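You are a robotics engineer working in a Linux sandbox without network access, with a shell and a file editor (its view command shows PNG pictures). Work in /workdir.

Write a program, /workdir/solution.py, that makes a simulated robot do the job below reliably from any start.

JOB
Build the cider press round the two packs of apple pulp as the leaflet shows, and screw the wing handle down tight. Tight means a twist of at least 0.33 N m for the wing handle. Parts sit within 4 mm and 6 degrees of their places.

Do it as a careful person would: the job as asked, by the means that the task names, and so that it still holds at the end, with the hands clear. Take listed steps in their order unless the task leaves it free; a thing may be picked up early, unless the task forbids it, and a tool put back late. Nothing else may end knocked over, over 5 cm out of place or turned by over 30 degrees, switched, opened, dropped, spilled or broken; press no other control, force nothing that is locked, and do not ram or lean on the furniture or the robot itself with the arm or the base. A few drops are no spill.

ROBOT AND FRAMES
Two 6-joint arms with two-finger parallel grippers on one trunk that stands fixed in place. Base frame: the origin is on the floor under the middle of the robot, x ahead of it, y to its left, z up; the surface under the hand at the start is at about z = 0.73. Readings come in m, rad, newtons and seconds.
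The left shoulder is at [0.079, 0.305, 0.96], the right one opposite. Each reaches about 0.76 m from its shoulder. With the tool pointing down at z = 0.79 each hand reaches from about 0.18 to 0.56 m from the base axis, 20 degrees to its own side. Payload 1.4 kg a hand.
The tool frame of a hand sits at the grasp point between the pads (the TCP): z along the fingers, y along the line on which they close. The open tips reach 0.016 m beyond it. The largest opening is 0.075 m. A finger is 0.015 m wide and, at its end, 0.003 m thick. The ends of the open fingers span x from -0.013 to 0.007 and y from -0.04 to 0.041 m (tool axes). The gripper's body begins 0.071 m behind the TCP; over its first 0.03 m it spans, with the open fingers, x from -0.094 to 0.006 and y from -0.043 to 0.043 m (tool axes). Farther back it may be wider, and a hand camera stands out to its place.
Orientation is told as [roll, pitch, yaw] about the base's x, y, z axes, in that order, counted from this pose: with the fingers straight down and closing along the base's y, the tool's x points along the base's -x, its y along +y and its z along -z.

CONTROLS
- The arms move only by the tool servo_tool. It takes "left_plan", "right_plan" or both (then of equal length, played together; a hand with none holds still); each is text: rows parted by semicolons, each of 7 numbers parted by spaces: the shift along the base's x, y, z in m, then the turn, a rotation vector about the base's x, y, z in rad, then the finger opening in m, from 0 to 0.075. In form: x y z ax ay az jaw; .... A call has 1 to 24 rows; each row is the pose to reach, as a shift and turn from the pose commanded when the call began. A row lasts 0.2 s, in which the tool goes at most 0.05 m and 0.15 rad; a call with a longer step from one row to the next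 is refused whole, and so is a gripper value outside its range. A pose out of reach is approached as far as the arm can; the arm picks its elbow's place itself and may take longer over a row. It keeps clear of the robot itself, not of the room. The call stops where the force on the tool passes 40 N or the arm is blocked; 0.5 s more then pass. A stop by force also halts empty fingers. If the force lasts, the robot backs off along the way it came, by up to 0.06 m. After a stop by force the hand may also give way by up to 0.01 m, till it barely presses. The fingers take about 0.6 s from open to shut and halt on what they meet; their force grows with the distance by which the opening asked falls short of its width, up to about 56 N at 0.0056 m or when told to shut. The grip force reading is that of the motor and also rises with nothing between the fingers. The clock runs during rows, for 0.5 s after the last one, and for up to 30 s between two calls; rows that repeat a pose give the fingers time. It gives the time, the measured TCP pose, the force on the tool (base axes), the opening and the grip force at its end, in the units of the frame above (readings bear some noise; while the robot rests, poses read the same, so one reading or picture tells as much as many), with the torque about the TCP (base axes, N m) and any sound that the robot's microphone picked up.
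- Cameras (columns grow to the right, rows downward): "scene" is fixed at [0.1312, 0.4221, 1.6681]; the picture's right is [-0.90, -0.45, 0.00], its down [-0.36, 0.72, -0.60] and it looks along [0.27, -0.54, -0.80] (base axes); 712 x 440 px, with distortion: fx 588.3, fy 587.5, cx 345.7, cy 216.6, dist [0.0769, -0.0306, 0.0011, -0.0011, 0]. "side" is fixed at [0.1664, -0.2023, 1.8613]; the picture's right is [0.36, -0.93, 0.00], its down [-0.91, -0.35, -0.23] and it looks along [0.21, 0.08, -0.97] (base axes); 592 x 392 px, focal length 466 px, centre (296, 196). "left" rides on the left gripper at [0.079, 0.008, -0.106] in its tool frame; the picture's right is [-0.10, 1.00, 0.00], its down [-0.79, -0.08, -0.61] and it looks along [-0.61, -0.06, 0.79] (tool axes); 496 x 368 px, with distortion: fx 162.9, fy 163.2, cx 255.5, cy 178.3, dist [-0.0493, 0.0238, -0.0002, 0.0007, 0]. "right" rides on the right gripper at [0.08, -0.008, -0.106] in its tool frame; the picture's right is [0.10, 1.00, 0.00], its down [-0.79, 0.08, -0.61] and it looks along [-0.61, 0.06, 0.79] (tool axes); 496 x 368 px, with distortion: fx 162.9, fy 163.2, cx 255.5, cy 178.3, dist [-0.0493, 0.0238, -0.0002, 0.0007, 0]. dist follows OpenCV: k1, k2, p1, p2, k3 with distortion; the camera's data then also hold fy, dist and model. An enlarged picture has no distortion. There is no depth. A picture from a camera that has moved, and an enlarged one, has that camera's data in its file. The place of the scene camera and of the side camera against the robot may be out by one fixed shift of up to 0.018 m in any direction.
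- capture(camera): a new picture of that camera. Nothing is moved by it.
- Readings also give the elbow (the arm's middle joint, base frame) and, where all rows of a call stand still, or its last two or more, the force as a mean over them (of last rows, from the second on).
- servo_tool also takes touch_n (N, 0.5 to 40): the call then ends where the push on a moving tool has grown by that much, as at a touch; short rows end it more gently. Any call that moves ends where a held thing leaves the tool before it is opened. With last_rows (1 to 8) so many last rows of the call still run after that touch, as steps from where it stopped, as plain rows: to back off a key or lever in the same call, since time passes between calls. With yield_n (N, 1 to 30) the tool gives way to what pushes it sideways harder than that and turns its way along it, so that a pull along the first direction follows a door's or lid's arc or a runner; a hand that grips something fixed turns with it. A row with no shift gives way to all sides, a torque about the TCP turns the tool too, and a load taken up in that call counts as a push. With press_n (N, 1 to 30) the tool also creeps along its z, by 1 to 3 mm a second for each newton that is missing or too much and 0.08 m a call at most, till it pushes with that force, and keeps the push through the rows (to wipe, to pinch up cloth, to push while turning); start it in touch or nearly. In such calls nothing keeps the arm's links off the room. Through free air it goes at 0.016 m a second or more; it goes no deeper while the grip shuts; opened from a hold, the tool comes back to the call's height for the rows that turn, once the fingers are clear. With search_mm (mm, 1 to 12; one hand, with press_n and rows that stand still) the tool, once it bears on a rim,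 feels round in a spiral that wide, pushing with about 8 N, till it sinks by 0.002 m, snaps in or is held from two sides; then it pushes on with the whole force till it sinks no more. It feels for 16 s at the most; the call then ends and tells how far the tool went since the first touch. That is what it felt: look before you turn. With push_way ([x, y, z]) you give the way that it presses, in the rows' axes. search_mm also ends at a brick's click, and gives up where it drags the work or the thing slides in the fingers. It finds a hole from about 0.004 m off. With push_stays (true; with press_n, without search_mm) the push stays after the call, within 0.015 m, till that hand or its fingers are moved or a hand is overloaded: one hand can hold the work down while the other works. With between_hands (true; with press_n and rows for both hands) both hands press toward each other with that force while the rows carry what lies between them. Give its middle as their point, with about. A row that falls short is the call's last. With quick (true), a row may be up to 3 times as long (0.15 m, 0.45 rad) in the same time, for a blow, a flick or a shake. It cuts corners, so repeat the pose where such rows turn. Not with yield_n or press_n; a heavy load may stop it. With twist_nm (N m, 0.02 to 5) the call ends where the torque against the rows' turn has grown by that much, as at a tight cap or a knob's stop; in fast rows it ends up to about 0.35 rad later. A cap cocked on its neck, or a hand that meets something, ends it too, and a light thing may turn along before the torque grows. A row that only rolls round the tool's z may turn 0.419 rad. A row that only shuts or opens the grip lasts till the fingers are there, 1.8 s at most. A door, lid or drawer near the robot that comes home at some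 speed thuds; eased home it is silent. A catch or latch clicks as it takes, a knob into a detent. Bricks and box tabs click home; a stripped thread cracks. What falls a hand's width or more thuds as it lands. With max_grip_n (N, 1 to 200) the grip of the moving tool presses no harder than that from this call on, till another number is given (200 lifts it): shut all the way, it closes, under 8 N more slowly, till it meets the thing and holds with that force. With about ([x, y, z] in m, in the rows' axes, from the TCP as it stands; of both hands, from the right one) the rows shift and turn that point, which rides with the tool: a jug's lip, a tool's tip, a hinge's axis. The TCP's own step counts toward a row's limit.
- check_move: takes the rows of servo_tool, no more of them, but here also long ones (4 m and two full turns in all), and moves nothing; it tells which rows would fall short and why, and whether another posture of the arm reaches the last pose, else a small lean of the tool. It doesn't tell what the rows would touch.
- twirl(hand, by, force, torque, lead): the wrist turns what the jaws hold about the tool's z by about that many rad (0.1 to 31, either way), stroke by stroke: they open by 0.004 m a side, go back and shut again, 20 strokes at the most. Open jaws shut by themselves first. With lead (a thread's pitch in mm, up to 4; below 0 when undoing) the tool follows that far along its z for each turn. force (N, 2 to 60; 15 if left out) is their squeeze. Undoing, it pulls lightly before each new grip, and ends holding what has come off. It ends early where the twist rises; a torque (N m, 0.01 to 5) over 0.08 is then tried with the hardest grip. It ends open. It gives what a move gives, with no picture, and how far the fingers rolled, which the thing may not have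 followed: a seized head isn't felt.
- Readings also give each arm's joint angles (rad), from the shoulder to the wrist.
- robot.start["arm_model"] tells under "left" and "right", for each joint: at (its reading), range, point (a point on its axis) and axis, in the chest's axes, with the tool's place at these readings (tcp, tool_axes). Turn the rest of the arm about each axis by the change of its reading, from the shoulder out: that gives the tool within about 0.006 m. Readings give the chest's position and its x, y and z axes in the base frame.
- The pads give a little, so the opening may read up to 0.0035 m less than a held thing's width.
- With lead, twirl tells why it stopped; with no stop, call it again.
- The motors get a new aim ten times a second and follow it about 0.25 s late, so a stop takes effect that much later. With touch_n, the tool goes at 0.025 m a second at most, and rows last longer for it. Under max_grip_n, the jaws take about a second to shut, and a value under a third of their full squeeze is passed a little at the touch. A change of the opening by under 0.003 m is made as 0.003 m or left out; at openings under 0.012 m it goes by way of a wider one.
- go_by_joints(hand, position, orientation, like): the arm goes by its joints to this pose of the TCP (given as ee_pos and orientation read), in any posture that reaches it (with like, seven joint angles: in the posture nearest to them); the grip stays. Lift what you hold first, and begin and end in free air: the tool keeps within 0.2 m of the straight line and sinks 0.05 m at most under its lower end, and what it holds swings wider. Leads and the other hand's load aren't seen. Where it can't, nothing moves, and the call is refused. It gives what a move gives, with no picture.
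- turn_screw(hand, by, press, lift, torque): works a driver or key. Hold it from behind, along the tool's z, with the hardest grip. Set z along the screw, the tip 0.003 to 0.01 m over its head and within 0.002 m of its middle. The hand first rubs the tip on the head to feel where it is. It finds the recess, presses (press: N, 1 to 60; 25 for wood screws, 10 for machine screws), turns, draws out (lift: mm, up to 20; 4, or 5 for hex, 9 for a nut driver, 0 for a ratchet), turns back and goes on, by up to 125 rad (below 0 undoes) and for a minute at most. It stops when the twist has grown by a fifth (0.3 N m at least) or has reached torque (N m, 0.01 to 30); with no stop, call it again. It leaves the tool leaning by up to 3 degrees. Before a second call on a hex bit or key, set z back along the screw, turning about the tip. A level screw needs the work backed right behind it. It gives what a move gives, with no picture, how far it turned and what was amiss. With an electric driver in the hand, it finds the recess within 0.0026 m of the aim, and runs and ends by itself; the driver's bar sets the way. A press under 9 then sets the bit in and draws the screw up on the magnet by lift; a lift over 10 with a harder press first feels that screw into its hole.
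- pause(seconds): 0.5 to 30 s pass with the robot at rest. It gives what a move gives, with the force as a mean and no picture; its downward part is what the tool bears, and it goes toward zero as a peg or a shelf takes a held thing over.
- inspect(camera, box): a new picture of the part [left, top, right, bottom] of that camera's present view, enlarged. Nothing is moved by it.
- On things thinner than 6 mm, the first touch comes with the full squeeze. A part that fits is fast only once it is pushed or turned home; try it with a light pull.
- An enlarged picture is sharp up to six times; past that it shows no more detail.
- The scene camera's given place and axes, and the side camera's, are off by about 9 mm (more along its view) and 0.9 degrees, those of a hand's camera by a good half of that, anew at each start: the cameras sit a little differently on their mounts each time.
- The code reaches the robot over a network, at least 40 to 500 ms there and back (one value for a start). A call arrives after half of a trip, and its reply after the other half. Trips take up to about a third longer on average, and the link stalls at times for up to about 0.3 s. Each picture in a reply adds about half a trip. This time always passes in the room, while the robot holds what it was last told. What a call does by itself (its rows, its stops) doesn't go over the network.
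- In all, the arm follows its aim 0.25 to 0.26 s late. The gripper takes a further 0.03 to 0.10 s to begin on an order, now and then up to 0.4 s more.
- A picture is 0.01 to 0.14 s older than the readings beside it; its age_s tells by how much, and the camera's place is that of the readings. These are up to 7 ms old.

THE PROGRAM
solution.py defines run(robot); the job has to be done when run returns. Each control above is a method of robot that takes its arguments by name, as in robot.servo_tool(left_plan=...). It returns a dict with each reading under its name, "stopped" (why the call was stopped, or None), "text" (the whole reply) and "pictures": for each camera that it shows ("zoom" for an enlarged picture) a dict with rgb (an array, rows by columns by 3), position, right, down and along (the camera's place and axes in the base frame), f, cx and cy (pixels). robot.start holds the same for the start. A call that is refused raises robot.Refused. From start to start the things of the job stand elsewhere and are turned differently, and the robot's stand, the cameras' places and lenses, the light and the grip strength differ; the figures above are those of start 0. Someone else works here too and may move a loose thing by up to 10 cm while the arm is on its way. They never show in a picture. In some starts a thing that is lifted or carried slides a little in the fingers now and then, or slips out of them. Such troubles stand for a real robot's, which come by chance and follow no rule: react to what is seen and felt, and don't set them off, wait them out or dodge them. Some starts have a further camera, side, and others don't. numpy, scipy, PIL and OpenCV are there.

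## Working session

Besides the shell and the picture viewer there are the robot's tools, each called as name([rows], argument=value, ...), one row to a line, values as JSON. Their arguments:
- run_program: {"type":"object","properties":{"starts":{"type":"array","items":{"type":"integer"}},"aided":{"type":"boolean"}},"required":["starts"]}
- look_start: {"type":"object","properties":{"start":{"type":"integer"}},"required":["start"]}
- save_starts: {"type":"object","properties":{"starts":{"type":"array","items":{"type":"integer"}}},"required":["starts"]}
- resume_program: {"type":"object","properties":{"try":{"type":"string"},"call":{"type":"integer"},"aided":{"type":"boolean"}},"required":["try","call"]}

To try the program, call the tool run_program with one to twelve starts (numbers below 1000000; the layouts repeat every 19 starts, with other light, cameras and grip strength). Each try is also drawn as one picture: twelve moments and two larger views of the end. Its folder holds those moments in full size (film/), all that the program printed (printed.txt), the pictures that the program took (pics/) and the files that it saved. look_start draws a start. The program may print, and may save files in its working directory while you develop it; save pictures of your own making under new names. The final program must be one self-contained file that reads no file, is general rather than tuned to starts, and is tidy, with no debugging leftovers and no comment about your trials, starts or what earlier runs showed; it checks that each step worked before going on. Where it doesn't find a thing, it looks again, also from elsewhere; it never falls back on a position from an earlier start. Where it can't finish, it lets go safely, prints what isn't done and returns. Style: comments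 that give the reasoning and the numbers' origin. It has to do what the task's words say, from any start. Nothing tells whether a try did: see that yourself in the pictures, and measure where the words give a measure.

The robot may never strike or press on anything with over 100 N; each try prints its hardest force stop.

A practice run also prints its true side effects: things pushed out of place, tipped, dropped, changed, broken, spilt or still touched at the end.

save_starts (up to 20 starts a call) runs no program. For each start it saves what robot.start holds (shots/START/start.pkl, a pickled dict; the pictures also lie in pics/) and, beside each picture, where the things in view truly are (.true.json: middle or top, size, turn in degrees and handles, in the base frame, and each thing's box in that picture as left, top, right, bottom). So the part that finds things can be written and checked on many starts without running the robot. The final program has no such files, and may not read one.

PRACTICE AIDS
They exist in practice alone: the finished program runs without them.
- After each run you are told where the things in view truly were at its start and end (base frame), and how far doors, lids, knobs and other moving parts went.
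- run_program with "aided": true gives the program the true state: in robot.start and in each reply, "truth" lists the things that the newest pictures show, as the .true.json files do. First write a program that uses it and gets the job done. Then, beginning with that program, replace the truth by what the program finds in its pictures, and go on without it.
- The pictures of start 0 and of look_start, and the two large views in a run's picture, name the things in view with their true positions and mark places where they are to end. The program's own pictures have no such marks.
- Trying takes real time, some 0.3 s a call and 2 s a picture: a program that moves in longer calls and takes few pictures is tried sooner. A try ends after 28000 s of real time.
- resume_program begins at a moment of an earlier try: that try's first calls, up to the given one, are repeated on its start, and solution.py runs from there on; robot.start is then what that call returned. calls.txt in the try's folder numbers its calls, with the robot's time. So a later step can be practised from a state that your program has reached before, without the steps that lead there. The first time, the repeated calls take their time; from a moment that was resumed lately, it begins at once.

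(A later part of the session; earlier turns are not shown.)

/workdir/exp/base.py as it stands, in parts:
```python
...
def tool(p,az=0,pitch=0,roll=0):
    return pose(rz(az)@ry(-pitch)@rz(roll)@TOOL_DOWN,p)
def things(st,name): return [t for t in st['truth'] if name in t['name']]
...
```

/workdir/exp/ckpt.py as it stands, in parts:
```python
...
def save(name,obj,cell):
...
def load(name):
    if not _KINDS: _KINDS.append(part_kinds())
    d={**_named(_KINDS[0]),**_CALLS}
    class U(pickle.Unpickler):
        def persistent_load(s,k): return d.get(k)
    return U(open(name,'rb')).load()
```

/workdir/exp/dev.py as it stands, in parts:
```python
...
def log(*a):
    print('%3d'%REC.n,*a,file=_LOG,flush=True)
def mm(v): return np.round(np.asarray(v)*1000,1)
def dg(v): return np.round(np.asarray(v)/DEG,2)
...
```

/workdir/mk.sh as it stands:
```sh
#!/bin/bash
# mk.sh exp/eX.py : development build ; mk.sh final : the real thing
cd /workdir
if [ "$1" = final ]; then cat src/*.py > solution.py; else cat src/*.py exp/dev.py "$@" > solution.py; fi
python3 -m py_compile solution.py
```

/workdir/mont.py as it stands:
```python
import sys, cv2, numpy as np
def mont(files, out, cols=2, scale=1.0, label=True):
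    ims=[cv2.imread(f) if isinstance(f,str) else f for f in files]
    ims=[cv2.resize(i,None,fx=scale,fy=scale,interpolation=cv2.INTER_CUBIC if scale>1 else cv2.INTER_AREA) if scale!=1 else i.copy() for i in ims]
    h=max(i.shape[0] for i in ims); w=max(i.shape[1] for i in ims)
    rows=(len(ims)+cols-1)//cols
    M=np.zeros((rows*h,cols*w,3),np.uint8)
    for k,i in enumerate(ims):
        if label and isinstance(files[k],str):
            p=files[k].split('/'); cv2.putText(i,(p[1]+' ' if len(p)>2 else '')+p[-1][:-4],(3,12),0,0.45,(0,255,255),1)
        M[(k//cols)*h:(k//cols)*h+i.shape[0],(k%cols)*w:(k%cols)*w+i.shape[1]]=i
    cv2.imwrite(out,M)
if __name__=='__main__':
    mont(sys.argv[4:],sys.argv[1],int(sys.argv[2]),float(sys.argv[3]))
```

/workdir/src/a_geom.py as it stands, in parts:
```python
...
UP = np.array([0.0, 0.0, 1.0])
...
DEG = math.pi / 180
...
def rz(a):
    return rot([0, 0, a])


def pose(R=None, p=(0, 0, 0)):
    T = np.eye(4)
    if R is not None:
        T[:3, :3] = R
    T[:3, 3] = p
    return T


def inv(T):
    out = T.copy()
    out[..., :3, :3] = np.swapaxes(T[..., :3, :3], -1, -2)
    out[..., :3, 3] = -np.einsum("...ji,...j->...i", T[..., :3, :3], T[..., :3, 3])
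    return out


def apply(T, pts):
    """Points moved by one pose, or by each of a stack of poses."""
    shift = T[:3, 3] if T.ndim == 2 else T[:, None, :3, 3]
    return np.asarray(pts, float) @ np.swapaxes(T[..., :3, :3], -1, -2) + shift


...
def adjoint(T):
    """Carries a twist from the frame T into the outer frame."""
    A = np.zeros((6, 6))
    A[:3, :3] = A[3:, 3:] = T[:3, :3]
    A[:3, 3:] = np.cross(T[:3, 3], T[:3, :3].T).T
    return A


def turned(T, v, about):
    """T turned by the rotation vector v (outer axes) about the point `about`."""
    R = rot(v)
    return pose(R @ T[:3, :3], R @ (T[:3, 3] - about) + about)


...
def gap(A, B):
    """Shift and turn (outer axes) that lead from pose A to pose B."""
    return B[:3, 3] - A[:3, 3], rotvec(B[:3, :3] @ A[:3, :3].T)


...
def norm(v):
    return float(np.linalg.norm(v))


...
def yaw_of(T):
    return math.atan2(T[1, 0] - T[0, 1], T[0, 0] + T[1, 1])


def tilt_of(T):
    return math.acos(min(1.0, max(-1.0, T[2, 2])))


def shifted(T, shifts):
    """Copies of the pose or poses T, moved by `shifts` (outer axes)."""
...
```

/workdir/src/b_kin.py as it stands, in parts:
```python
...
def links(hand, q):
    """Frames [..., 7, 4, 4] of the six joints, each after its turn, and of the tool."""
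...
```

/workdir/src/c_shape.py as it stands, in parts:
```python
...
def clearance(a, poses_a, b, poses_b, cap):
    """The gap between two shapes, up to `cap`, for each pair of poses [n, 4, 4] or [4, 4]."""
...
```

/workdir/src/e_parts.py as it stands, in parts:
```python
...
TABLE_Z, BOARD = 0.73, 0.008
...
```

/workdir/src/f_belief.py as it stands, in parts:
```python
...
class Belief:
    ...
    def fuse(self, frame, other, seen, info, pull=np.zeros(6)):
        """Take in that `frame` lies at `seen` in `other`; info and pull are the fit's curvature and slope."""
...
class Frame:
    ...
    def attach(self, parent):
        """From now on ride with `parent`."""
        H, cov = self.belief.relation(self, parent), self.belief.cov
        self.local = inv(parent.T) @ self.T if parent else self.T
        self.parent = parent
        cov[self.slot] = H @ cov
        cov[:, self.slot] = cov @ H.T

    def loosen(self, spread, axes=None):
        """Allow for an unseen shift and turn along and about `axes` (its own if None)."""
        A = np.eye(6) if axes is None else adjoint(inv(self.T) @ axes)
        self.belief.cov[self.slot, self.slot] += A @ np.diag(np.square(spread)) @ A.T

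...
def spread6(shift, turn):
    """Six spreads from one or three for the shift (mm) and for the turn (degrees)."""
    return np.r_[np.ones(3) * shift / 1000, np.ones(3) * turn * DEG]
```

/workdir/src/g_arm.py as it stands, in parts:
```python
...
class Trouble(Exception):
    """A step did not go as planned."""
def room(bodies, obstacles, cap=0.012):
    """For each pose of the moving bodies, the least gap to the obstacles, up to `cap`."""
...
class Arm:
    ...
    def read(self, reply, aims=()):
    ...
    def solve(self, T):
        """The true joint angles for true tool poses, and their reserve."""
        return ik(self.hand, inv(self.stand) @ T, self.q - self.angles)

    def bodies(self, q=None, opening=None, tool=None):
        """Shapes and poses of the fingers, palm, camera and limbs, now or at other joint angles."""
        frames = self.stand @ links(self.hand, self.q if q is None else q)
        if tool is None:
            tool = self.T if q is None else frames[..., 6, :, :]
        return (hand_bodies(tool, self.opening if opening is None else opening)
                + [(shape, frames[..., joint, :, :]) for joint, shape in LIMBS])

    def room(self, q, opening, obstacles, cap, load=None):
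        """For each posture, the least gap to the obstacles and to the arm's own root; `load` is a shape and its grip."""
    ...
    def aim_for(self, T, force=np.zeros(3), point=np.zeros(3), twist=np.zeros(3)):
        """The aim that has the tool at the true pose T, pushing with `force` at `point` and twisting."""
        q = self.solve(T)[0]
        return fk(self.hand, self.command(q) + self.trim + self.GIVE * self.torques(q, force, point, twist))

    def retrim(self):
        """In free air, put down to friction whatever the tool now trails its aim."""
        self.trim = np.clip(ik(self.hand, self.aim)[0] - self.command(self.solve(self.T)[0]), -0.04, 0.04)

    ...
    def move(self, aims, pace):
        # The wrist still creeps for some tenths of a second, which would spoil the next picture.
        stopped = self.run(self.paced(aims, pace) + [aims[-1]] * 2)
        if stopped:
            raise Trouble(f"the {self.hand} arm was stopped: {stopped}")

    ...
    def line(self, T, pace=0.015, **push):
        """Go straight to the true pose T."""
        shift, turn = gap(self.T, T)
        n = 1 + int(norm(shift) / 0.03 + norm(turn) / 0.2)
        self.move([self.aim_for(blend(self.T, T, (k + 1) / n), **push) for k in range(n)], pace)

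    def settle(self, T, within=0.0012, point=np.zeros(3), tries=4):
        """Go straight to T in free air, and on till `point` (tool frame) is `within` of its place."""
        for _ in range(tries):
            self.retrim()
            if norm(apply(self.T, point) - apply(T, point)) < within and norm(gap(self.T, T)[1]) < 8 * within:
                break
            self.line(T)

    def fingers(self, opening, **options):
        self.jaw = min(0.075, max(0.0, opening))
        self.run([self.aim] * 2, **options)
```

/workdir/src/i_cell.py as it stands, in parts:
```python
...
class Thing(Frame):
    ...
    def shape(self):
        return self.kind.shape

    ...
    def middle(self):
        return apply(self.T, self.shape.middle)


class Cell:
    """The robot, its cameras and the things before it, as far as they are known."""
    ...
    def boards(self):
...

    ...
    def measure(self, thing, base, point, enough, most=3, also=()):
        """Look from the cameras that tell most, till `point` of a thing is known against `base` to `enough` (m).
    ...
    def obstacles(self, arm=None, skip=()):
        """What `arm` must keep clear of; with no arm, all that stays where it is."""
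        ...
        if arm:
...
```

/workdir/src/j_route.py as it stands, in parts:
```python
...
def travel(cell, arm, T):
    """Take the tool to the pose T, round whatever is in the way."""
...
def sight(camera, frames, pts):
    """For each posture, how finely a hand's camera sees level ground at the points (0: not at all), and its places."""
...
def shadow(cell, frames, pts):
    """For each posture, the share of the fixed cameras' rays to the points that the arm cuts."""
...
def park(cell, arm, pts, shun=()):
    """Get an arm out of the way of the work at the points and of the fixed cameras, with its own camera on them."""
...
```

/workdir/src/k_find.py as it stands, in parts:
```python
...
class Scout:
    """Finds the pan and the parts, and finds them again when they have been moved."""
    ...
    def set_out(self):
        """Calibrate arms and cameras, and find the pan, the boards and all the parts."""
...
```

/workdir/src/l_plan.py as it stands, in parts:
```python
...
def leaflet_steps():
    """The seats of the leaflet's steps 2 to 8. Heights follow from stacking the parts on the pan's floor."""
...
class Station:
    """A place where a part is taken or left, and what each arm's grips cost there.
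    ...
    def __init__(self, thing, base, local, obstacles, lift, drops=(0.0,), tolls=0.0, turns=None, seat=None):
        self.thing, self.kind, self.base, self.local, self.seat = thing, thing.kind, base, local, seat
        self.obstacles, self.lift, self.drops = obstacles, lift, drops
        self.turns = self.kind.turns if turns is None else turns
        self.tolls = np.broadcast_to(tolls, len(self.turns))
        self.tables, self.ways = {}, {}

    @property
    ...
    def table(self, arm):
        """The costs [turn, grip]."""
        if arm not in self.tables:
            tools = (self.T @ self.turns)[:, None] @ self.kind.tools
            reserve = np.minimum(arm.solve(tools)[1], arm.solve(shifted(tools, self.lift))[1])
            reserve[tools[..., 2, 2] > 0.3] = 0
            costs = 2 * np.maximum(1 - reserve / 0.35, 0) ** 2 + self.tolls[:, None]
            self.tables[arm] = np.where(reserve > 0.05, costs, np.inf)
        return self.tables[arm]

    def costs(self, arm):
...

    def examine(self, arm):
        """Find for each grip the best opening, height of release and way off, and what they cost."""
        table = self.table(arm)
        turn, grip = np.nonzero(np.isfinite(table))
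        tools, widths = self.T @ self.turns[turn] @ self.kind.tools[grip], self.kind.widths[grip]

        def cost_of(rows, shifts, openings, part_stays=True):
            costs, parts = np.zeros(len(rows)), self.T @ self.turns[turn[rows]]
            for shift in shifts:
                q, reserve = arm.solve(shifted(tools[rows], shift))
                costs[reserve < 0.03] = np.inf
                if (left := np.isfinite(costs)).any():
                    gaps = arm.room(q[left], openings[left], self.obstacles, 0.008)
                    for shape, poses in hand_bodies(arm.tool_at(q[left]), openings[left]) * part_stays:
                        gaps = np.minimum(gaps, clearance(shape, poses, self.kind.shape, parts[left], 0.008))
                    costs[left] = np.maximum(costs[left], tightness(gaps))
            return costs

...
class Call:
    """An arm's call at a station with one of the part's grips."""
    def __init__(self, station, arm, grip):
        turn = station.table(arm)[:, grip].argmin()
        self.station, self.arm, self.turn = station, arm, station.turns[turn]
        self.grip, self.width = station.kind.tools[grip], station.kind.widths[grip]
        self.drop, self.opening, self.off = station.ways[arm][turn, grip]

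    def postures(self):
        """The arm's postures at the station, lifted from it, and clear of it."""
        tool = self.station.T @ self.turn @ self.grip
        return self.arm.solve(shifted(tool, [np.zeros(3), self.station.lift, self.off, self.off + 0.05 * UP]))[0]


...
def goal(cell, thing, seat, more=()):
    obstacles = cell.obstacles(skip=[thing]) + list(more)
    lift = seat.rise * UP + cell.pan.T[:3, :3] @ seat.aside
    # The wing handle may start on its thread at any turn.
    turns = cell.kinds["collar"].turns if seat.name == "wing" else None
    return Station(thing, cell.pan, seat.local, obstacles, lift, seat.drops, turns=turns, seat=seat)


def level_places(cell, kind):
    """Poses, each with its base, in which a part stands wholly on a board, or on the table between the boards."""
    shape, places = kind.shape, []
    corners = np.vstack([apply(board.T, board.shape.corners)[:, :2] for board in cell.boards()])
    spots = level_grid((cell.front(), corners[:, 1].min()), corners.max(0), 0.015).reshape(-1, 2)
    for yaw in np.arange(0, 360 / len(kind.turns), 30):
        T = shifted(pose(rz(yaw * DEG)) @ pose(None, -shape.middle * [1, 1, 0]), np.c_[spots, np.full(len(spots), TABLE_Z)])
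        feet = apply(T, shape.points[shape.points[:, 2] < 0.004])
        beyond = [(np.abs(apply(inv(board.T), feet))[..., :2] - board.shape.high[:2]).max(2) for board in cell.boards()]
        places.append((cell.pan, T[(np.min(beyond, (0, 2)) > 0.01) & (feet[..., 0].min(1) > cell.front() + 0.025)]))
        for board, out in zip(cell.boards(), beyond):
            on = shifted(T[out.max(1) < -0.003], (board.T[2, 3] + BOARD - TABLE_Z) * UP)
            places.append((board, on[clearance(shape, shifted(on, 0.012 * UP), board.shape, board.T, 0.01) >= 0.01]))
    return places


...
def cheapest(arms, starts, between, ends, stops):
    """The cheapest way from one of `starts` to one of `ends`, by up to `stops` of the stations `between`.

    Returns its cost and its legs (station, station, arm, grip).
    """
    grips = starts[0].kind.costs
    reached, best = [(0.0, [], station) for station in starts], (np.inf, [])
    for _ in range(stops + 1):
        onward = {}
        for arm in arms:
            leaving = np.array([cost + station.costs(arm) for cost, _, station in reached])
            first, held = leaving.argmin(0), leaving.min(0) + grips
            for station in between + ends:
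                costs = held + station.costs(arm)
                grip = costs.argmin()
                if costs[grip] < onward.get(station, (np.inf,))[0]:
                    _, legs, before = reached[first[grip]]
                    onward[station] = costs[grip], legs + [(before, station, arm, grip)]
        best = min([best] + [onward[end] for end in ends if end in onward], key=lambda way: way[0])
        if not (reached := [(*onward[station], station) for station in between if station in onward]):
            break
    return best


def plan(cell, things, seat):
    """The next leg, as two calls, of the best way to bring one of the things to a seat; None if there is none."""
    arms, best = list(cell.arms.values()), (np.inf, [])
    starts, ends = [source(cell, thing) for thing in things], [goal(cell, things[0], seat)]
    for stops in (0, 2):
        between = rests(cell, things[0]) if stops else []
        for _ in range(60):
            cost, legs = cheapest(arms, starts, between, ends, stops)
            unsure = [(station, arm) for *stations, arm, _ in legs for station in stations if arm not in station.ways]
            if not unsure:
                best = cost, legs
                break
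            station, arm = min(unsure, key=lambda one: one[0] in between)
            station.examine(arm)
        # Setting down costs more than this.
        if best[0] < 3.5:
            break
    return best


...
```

```bash
cd /workdir; python3 - <<'EOF'
import re
p='src/l_plan.py'; s=open(p).read()
s=s.replace('''        self.thing, self.kind, self.base, self.local, self.seat = thing, thing.kind, base, local, seat
        self.obstacles, self.lift, self.drops = obstacles, lift, drops
        self.turns = self.kind.turns if turns is None else turns
        self.tolls = np.broadcast_to(tolls, len(self.turns))
        self.tables, self.ways = {}, {}
''','''        self.thing, self.base, self.local, self.seat = thing, base, local, seat
        self.obstacles, self.lift, self.drops = obstacles, lift, drops
        self.turns = thing.kind.turns if turns is None else turns
        self.tolls = np.broadcast_to(tolls, len(self.turns))
        self.tools, self.widths, self.tables, self.ways = thing.kind.tools, thing.kind.widths, {}, {}

    def as_held(self, arm):
        """The call of an arm that has the part in its fingers already; None if that grip won't do here."""
        station = copy.copy(self)
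        station.tools, station.widths = inv(self.thing.local)[None], np.array([arm.opening + 0.001])
        station.tables, station.ways = {}, {}
        station.examine(arm)
        return Call(station, arm, 0) if np.isfinite(station.costs(arm)[0]) else None
''')
s=s.replace("tools = (self.T @ self.turns)[:, None] @ self.kind.tools","tools = (self.T @ self.turns)[:, None] @ self.tools")
s=s.replace('''        tools, widths = self.T @ self.turns[turn] @ self.kind.tools[grip], self.kind.widths[grip]
''','''        tools, widths = self.T @ self.turns[turn] @ self.tools[grip], self.widths[grip]
''')
s=s.replace("clearance(shape, poses, self.kind.shape, parts[left], 0.008)","clearance(shape, poses, self.thing.shape, parts[left], 0.008)")
s=s.replace('''        self.grip, self.width = station.kind.tools[grip], station.kind.widths[grip]
        self.drop, self.opening, self.off = station.ways[arm][turn, grip]
''','''        self.grip, self.width, self.cost = station.tools[grip], station.widths[grip], station.costs(arm)[grip]
        self.drop, self.opening, self.off = station.ways[arm][turn, grip]

    @property
    def T(self):
        """The part's pose."""
        return self.station.T @ self.turn
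''')
s=s.replace("tool = self.station.T @ self.turn @ self.grip\n        return self.arm.solve(shifted(tool, [","return self.arm.solve(shifted(self.T @ self.grip, [")
s=s.replace('''    # The wing handle may start on its thread at any turn.
    turns = cell.kinds["collar"].turns if seat.name == "wing" else None
    return Station(thing, cell.pan, seat.local, obstacles, lift, seat.drops, turns=turns, seat=seat)
''','''    turns, tolls = None, 0.0
    if seat.name == "wing":
        # It may start on its thread at any turn.
        turns = cell.kinds["collar"].turns
    elif seat.name == "pack":
        # The play round a pack allows a small turn and lean, which bring the wrist 2 cm nearer.
        leans = [(0, 0), (0, 3.5), (0, -3.5), (2, 3.5), (2, -3.5)]
        turns = np.array([turned(np.eye(4), [0, -lean * DEG, yaw * DEG], [0.025, 0, 0.06]) for lean, yaw in leans])
        tolls = [0, 1, 1, 1.5, 1.5]
    return Station(thing, cell.pan, seat.local, obstacles, lift, seat.drops, tolls, turns, seat)
''')
s=s.replace('''        for board, out in zip(cell.boards(), beyond):
            on = shifted(T[out.max(1) < -0.003], (board.T[2, 3] + BOARD - TABLE_Z) * UP)
''','''        for board, out in zip(cell.boards(), beyond):
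            # The wide hoop stands firmly even with a part of it over the edge.
            on = shifted(T[out.max(1) < (0.03 if kind.name == "hoop" else -0.003)], (board.T[2, 3] + BOARD - TABLE_Z) * UP)
''')
s=s.replace("grips = starts[0].kind.costs","grips = starts[0].thing.kind.costs")
s=s.replace('''            break
    return best


def stave_order''','''            break
    if not best[1]:
        raise Trouble(f"no grip will bring a {seat.name} to its place")
    first, second, arm, grip = best[1][0]
    return Call(first, arm, grip), Call(second, arm, grip)


def stave_order''')
s=s.replace("to bring one of the things to a seat; None if there is none.","to bring one of the things to a seat.")
open(p,'w').write(s)
EOF
cat > /tmp/p2.py <<'EOF'
exec(open('/workdir/devlib.py').read())
import time
def desc(c):
    T=c.T@c.grip; return '%s e%d o%d d%d c%.1f'%(np.round(T[:2,3],2),math.asin(min(1,-T[2,2]))/DEG,(c.opening-c.width)*1000,c.drop*1000,c.cost)
only=os.environ.get('ONLY','').split()
for s in map(int,sys.argv[1:]):
    c,sc=load('/workdir/scenes/%d.pkl'%s); T0=time.time()
    print('=====',s,np.round(c.pan.T[:2,3],2))
    for step in leaflet_steps():
        if step[0].name=='stave' and (not only or 'stave' in only): step=stave_order(c,step)
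        for seat in step:
            t0=time.time(); things=[t for t in c.things if t.name==seat.name and not t.fitted]; out=[]; t=things[0]
            for _ in range(4 if not only or seat.name in only else 0):
                try: a,b=plan(c,things,seat)
                except Trouble as e: out.append('NONE'); break
                t=a.station.thing
                out.append('%s w%d z%d: %s > %s'%(a.arm.hand[0],a.width*1000,1000*apply(a.grip,[0,0,.006])[2],desc(a),desc(b)))
                t.local=b.T
                if b.station.seat: break
            if out: print(seat.name,int(yaw_of(seat.local)/DEG),'%.0fs'%(time.time()-t0),' || '.join(out),flush=True)
            t.local=c.pan.T@seat.local; t.fitted=True
    print('total %.0fs'%(time.time()-T0))
EOF
(ONLY="pack" OMP_NUM_THREADS=1 python3 /tmp/p2.py 6 10 > /tmp/o1.txt 2>&1 &  ONLY="hoop" OMP_NUM_THREADS=1 python3 /tmp/p2.py 18 4 > /tmp/o2.txt 2>&1; wait); cat /tmp/o1.txt /tmp/o2.txt
```

```text
===== 6 [0.55 0.2 ]
pack 0 4s r w37 z84: [0.35 0.36] e7 o22 d0 c0.9 > [0.57 0.17] e7 o22 d1 c2.7
pack 180 6s l w38 z84: [0.39 0.52] e81 o22 d0 c0.9 > [0.52 0.22] e82 o12 d1 c0.7
total 10s
===== 10 [ 0.54 -0.25]
pack 0 1s r w37 z84: [ 0.4  -0.01] e82 o22 d0 c0.0 > [ 0.57 -0.27] e82 o22 d5 c2.2
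pack 180 1s l w37 z84: [0.37 0.2 ] e14 o22 d0 c0.2 > [ 0.52 -0.22] e15 o6 d1 c1.4
total 2s
===== 18 [0.53 0.07]
hoop 0 3s r w5 z32: [ 0.51 -0.15] e89 o22 d0 c0.5 > [ 0.53 -0.18] e90 o22 d1 c1.5 || r w5 z32: [ 0.52 -0.18] e45 o22 d0 c0.8 > [0.53 0.01] e45 o22 d5 c0.4
total 3s
===== 4 [0.54 0.03]
hoop 0 0s r w5 z32: [ 0.56 -0.28] e45 o22 d0 c0.8 > [ 0.54 -0.03] e44 o22 d5 c0.4
total 0s
```

```bash
cd /workdir; cp src/l_plan.py /tmp/l_plan.bak; cat > src/m_work.py <<'EOF'


# ------------------------------------------------------------------ handling
WEIGHTS = {"pack": 2.7, "stave": 0.4, "hoop": 2.0, "plate": 0.5, "block": 0.6, "collar": 0.5, "wing": 1.0}    # N


class Lost(Trouble):
    """A part is not where it was thought to be."""

    def __init__(self, thing):
        super().__init__(f"the {thing.name} is not where it was")
        self.thing = thing


class Worker:
    """Takes, carries and seats parts."""

    def __init__(self, cell, scout):
        self.cell, self.scout, self.width = cell, scout, 0.0

    def see(self, thing, base, point, enough, most=3):
        """Measure a thing against `base`; if it doesn't show where it should, allow for more and look again."""
        for slack in (0, 1):
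            thing.loosen(slack * spread6(6, 8), shifted(thing.T, thing.middle - thing.T[:3, 3]))
            fits = self.cell.measure(thing, base, point, enough, most + slack)
            if sum(fit.good for fit in fits) > sum(not fit.good for fit in fits) - 1 + slack and fits:
                return
        raise Lost(thing)

    def make_room(self, calls):
        """Have the other arm out of the way of the calls, with its camera on the last of them."""
        cell, arm = self.cell, calls[0].arm
        other, postures = cell.other(arm), [call.postures() for call in calls]
        q = np.vstack([*postures, np.linspace(postures[0][1], postures[-1][1], 6)])
        shun = [(shape, T) for shape, poses in arm.bodies(q, np.full(len(q), 0.075)) for T in poses]
        pts = apply(calls[-1].T, calls[-1].station.thing.shape.corners)
        frames = other.stand @ links(other.hand, other.q[None])
        if (other.room(other.q[None], 0.075, shun, 0.03)[0] < 0.03 or shadow(cell, frames, pts)[0] > 0.2
                or sight(cell.cameras[other.hand], frames, pts)[0].min() == 0):
            park(cell, other, pts, shun)

    def set_fingers(self, arm, opening):
        """Change the opening, first drawing the hand away if the fingers would sweep over something."""
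        sweep = np.linspace(arm.opening, opening, 4)
        for back, up in ((0, 0), (0, 0.03), (0.03, 0.03), (0, 0.06), (0.05, 0.06), (0.08, 0.1)):
            T = shifted(arm.T, [-back, 0, up])
            q, reserve = arm.solve(T)
            if reserve > 0.02 and arm.room(np.tile(q, (4, 1)), sweep, self.cell.obstacles(arm), 0.006).min() >= 0.006:
                if up:
                    travel(self.cell, arm, T)
                break
        arm.fingers(opening)

    def holds(self, arm):
        # The pads give by up to 3.5 mm, and packs are lumpy.
        return max(self.width - 0.008, 0.3 * self.width) < arm.opening < self.width + 0.005

    def take(self, call):
        cell, arm, thing, grip = self.cell, call.arm, call.station.thing, call.grip
        thing.relabel(call.turn)
        if abs(arm.opening - call.opening) > 0.002:
            self.set_fingers(arm, call.opening)
        travel(cell, arm, shifted(thing.T @ grip, call.off))
        for share, within in ((0.45, 0.002), (0, 0.0012)):
            thing.loosen(spread6([1.5, 1.5, 0.3], [0.3, 0.3, 1.5]), pose(None, thing.middle))
            self.see(thing, arm, grip[:3, 3], within)
            arm.settle(shifted(thing.T @ grip, share * call.off), within)
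        self.width = call.width
        arm.fingers(0)
        if not self.holds(arm):
            arm.fingers(call.opening)
            arm.line(shifted(arm.T, call.off))
            raise Lost(thing)
        # Closing, the pads have centred the part and turned it flat against them.
        thing.attach(arm)
        thing.loosen(spread6([1, 4, 1], [4, 2, 4]), arm.T)
        A, rough = adjoint(inv(grip)), 1 + 1000 * thing.kind.rough
        firm = 1 / spread6([4, 0.4 * rough, 4], [0.6 * rough, 6, 0.6 * rough]) ** 2
        cell.belief.fuse(thing, arm, inv(grip), A.T @ np.diag(firm) @ A)
        arm.held, arm.load = thing, (WEIGHTS[thing.name], apply(thing.local, thing.shape.middle))
        arm.line(shifted(arm.T, call.station.lift), 0.008)

    def in_hand(self, call, base, enough):
        """Measure the held part against `base`; returns the call as it suits the way the part now sits."""
        arm, thing = call.arm, call.arm.held
        if not self.holds(arm):
            raise Lost(thing)
        # It may have slid between the pads, or turned about the line on which they close.
        thing.loosen(spread6([1.5, 0.1, 1.5], [0.3, 2, 0.3]), arm.T)
        self.see(thing, base, thing.shape.middle * [1, 1, 0], enough)
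        shift, turn = gap(inv(thing.local), call.grip)
        if norm(shift) > 0.003 or norm(turn) > 3 * DEG:
            call = call.station.as_held(arm)
        if call is None:
            raise Trouble(f"the {thing.name} has shifted in the fingers")
        return call

    def carry(self, call):
        """Bring the held part over its place."""
        call = self.in_hand(call, call.arm, 0.002)
        travel(self.cell, call.arm, call.tool(call.station.lift))
        return self.in_hand(call, call.station.base, 0.001)

    def lower(self, call, height):
        """Lower the held part to `height` over its place, shaking it a little if it catches; returns if it got there."""
        arm, thing = call.arm, call.arm.held
        for radius in (0, 0, 0.0015, 0.003):
            if call.height() < height + 0.002:
                return True
            # The joints' friction holds the hand back by some millimetres, so it is asked to go deeper each time.
            aim = arm.aim_for(call.tool(height * UP)) if call.height() > height + 0.008 else shifted(arm.aim, -0.003 * UP)
            circle = [shifted(aim, radius * rz(a)[:, 0]) for a in np.arange(9) * math.pi / 4] if radius else []
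            arm.move([*circle, aim], 0.004)
        return call.height() < height + 0.002

    def put(self, call):
        """Set the held part down in its place, and let go."""
        arm, thing, entry = call.arm, call.arm.held, call.station.seat.entry if call.station.seat else 0.0
        foot = thing.shape.middle * [1, 1, 0]
        for _ in range(4):
            arm.settle(call.tool((entry + 0.006) * UP), 0.0012, apply(thing.local, foot))
            call = self.in_hand(call, call.station.base, 0.0005)
            arm.settle(call.tool((entry + 0.004) * UP), 0.0007, apply(thing.local, foot))
            if self.lower(call, max(entry - 0.007, call.drop - 0.001)) and self.lower(call, call.drop - 0.001):
                return self.let_go(call)
            arm.line(call.tool((entry + 0.008) * UP), 0.008)
        raise Trouble(f"the {thing.name} won't go home")

    def let_go(self, call):
        arm, thing = call.arm, call.arm.held
        # Relieved of the weight, the arm would spring up.
        before = arm.aim_for(arm.T)
        arm.load = 0.0, np.zeros(3)
        aim = arm.aim_for(arm.T) @ inv(before) @ arm.aim
        arm.move([aim], 0.008)
        thing.attach(None)
        thing.local = shifted(thing.T, -call.height() * UP)
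        arm.held = None
        arm.fingers(call.opening)
        arm.retrim()
        arm.line(shifted(arm.T, call.off), 0.01)
        thing.loosen(spread6(1.5, 1.5))

    def seated(self, thing, seat):
        """Whether a part is within three quarters of the 4 mm and 6 degrees that the job allows."""
        self.see(thing, self.cell.pan, thing.shape.middle, 0.0007)
        place = self.cell.pan.T @ seat.local
        turn = tilt_of(thing.T) if thing.name == "collar" else min(norm(gap(place @ T, thing.T)[1]) for T in thing.kind.turns)
        return norm(thing.middle - apply(place, thing.shape.middle)) < 0.003 and turn < 4.5 * DEG

    def fill(self, seat):
        """Bring a part to a seat, by as many legs and tries as it takes."""
        cell = self.cell
        for _ in range(8):
            first, second = plan(cell, [t for t in cell.things if t.name == seat.name and not t.fitted], seat)
            thing = first.station.thing
            self.make_room([first, second])
            self.take(first)
            self.put(self.carry(second))
            if second.station.seat and self.seated(thing, seat):
                thing.fitted = True
                return
        raise Trouble(f"a {seat.name} could not be fitted")
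EOF
python3 - <<'EOF'
p='/workdir/src/l_plan.py'; s=open(p).read()
s=s.replace('''    def postures(self):
        """The arm's''','''    def tool(self, shift):
        """The tool's pose with the part, as it is held, at `shift` from its place."""
        return shifted(self.T, shift) @ inv(self.station.thing.local)

    def height(self):
        return self.station.thing.middle[2] - apply(self.T, self.station.thing.shape.middle)[2]

    def postures(self):
        """The arm's''')
open(p,'w').write(s)
p='/workdir/src/f_belief.py'; s=open(p).read()
s=s.replace('''    def loosen(self, spread, axes=None):''','''    def relabel(self, turn):
        """Count the frame as turned in a way that leaves the thing looking the same."""
        A, cov = adjoint(inv(turn)), self.belief.cov
        self.local = self.local @ turn
        cov[self.slot] = A @ cov[self.slot]
        cov[:, self.slot] = cov[:, self.slot] @ A.T

    def loosen(self, spread, axes=None):''')
open(p,'w').write(s)
EOF
cat > exp/w1.py <<'EOF'
def desc(c):
    T=c.T@c.grip; return '%s e%d o%d d%d c%.1f'%(np.round(T[:2,3],2),math.asin(min(1,-T[2,2]))/DEG,(c.opening-c.width)*1000,c.drop*1000,c.cost)
def state(call,tag):
    th=call.station.thing; arm=call.arm; R=call.T[:3,:3]; foot=th.shape.middle*[1,1,0]
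    log(tag,'off',mm((apply(th.T,foot)-apply(call.T,foot))@R),dg(gap(call.T,th.T)[1]@R),'F',arm.force,'aim-read',mm(gap(arm.reading,arm.aim)[0]),'gap',mm(arm.opening),'t',REC.last['time_s'])
def wrap_method(cls,name,before=None,after=None):
    f=getattr(cls,name)
    def g(self,*a,**k):
        if before: before(self,*a,**k)
        r=f(self,*a,**k)
        if after: after(r,self,*a,**k)
        return r
    setattr(cls,name,g)
_plan=plan
def plan(cell,things,seat):
    t=time.process_time(); a,b=_plan(cell,things,seat)
    log('PLAN',seat.name,int(yaw_of(seat.local)/DEG),'%s w%d z%d: %s > %s %s'%(a.arm.hand,a.width*1000,1000*apply(a.grip,[0,0,.006])[2],desc(a),desc(b),'SEAT' if b.station.seat else 'REST'),'%.0fs'%(time.process_time()-t)); return a,b
def _taken(r,w,call):
    arm=call.arm; log('taken gap',mm(arm.opening),'width',mm(call.width),'F',arm.force,'aim-read',mm(gap(arm.reading,arm.aim)[0]),'grip',REC.last[arm.hand+'_grasp_force'])
wrap_method(Worker,'take',after=_taken)
def _inhand(r,w,call,*a):
    d,t=gap(np.eye(4),call.arm.held.local@call.grip); log('in hand',mm(d),dg(t),'' if r is call else 'REVISED '+desc(r)); state(r,'  ')
wrap_method(Worker,'in_hand',after=_inhand)
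wrap_method(Worker,'lower',before=lambda w,call,h: state(call,'lower from'),after=lambda r,w,call,h: state(call,'lower to %.0f %s'%(h*1000,r)))
def _seated(r,w,th,seat):
    P=w.cell.pan.T@seat.local; P=min([P@T for T in th.kind.turns],key=lambda T:norm(gap(T,th.T)[1])); log('SEATED' if r else 'NOT SEATED',th.name,mm((th.middle-apply(P,th.shape.middle))@P[:3,:3]),dg(gap(P,th.T)[1]@P[:3,:3]),'t',REC.last['time_s'])
wrap_method(Worker,'seated',after=_seated)
_ex=Scout.examine
def examine(self,*a):
    t=Cell.track; Cell.track=_track
    try: return _ex(self,*a)
    finally: Cell.track=t
Scout.examine=examine
def resume():
    import glob
    run,n=open('/workdir/resume.txt').read().split(); REC.n=int(n)
    return load(glob.glob('/workdir/runs/%s*/ck%s.pkl'%(run,n))[0])
def begin(robot):
    if robot.start['time_s']>0: return resume()
    c=Cell(robot); sc=Scout(c); sc.set_out(); return Worker(c,sc),leaflet_steps()
def checkpoint(w,steps): save('ck%d.pkl'%REC.n,(w,steps),w.cell); log('CHECKPOINT')
def main(robot,s):
    w,steps=begin(robot)
    while len(steps)>1:
        if steps[0][0].name=='stave' and len(steps[0])==8: steps[0]=stave_order(w.cell,steps[0])
        checkpoint(w,steps)
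        w.fill(steps[0][0]); steps[0].pop(0)
        if not steps[0]: steps.pop(0)
    checkpoint(w,steps); print('assembled',REC.n)
EOF
./mk.sh exp/w1.py && echo ok
```

```text
ok
```

run_program(starts=[1])

```text
start 1: the program ran to its end; ended at 459 s after 235 calls; force stops 0; side effects: press stave6 is still touched; picture: runs/022_start1/film.png
truly, at the start (base frame, m): press pan middle [0.422, -0.007, 0.838], turned -80.0 degrees; oak stave middle [0.565, 0.328, 0.796], turned -91.0 degrees; oak stave middle [0.564, 0.238, 0.796], turned -91.0 degrees; oak stave middle [0.51, 0.328, 0.796], turned -91.0 degrees; oak stave middle [0.509, 0.238, 0.796], turned -91.0 degrees; oak stave middle [0.455, 0.329, 0.796], turned -91.0 degrees; oak stave middle [0.454, 0.239, 0.796], turned -91.0 degrees; oak stave middle [0.4, 0.329, 0.796], turned -91.0 degrees; oak stave middle [0.399, 0.239, 0.796], turned -91.0 degrees; pack of apple pulp middle [0.327, 0.394, 0.786], turned 158.0 degrees; half round plate middle [0.398, -0.256, 0.757], turned -87.0 degrees; pack of apple pulp middle [0.324, 0.204, 0.786], turned 127.0 degrees; half round plate middle [0.405, -0.368, 0.757], turned -87.0 degrees; basket hoop middle [0.513, -0.275, 0.759], turned -87.0 degrees; bridge block middle [0.537, -0.387, 0.751], turned -87.0 degrees; thrust collar middle [0.297, -0.377, 0.745], turned -26.0 degrees
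truly, at the end (base frame, m): press pan middle [0.422, -0.007, 0.838], turned -80.0 degrees; oak stave middle [0.565, 0.328, 0.796], turned -91.0 degrees; oak stave middle [0.564, 0.238, 0.796], turned -91.0 degrees; oak stave middle [0.51, 0.328, 0.796], turned -91.0 degrees; oak stave middle [0.509, 0.238, 0.796], turned -91.0 degrees; oak stave middle [0.455, 0.329, 0.796], turned -91.0 degrees; oak stave middle [0.454, 0.239, 0.832], turned -91.0 degrees; oak stave middle [0.4, 0.329, 0.796], turned -91.0 degrees; oak stave middle [0.448, 0.056, 0.817], turned 168.0 degrees; pack of apple pulp middle [0.407, -0.011, 0.807], turned 100.0 degrees; half round plate middle [0.398, -0.256, 0.757], turned -87.0 degrees; pack of apple pulp middle [0.462, 0.002, 0.807], turned -80.0 degrees; half round plate middle [0.405, -0.368, 0.757], turned -87.0 degrees; basket hoop middle [0.513, -0.275, 0.759], turned -87.0 degrees; bridge block middle [0.537, -0.387, 0.751], turned -87.0 degrees; thrust collar middle [0.297, -0.377, 0.745], turned -26.0 degrees
olution.py", line 2300, in run
    try: main(REC,s)
         ~~~~^^^^^^^
  File "solution.py", line 2350, in main
    w.fill(steps[0][0]); steps[0].pop(0)
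    ~~~~~~^^^^^^^^^^^^^
  File "solution.py", line 2228, in fill
    self.put(self.carry(second))
             ~~~~~~~~~~^^^^^^^^
  File "solution.py", line 2170, in carry
    travel(self.cell, call.arm, call.tool(call.station.lift))
    ~~~~~~^^^^^^^^^^^^^^^^^^^^^^^^^^^^^^^^^^^^^^^^^^^^^^^^^^^
  File "solution.py", line 1401, in travel
    raise Trouble(f"no free way for the {arm.hand} arm")
<run_path>.Trouble: no free way for the left arm
```

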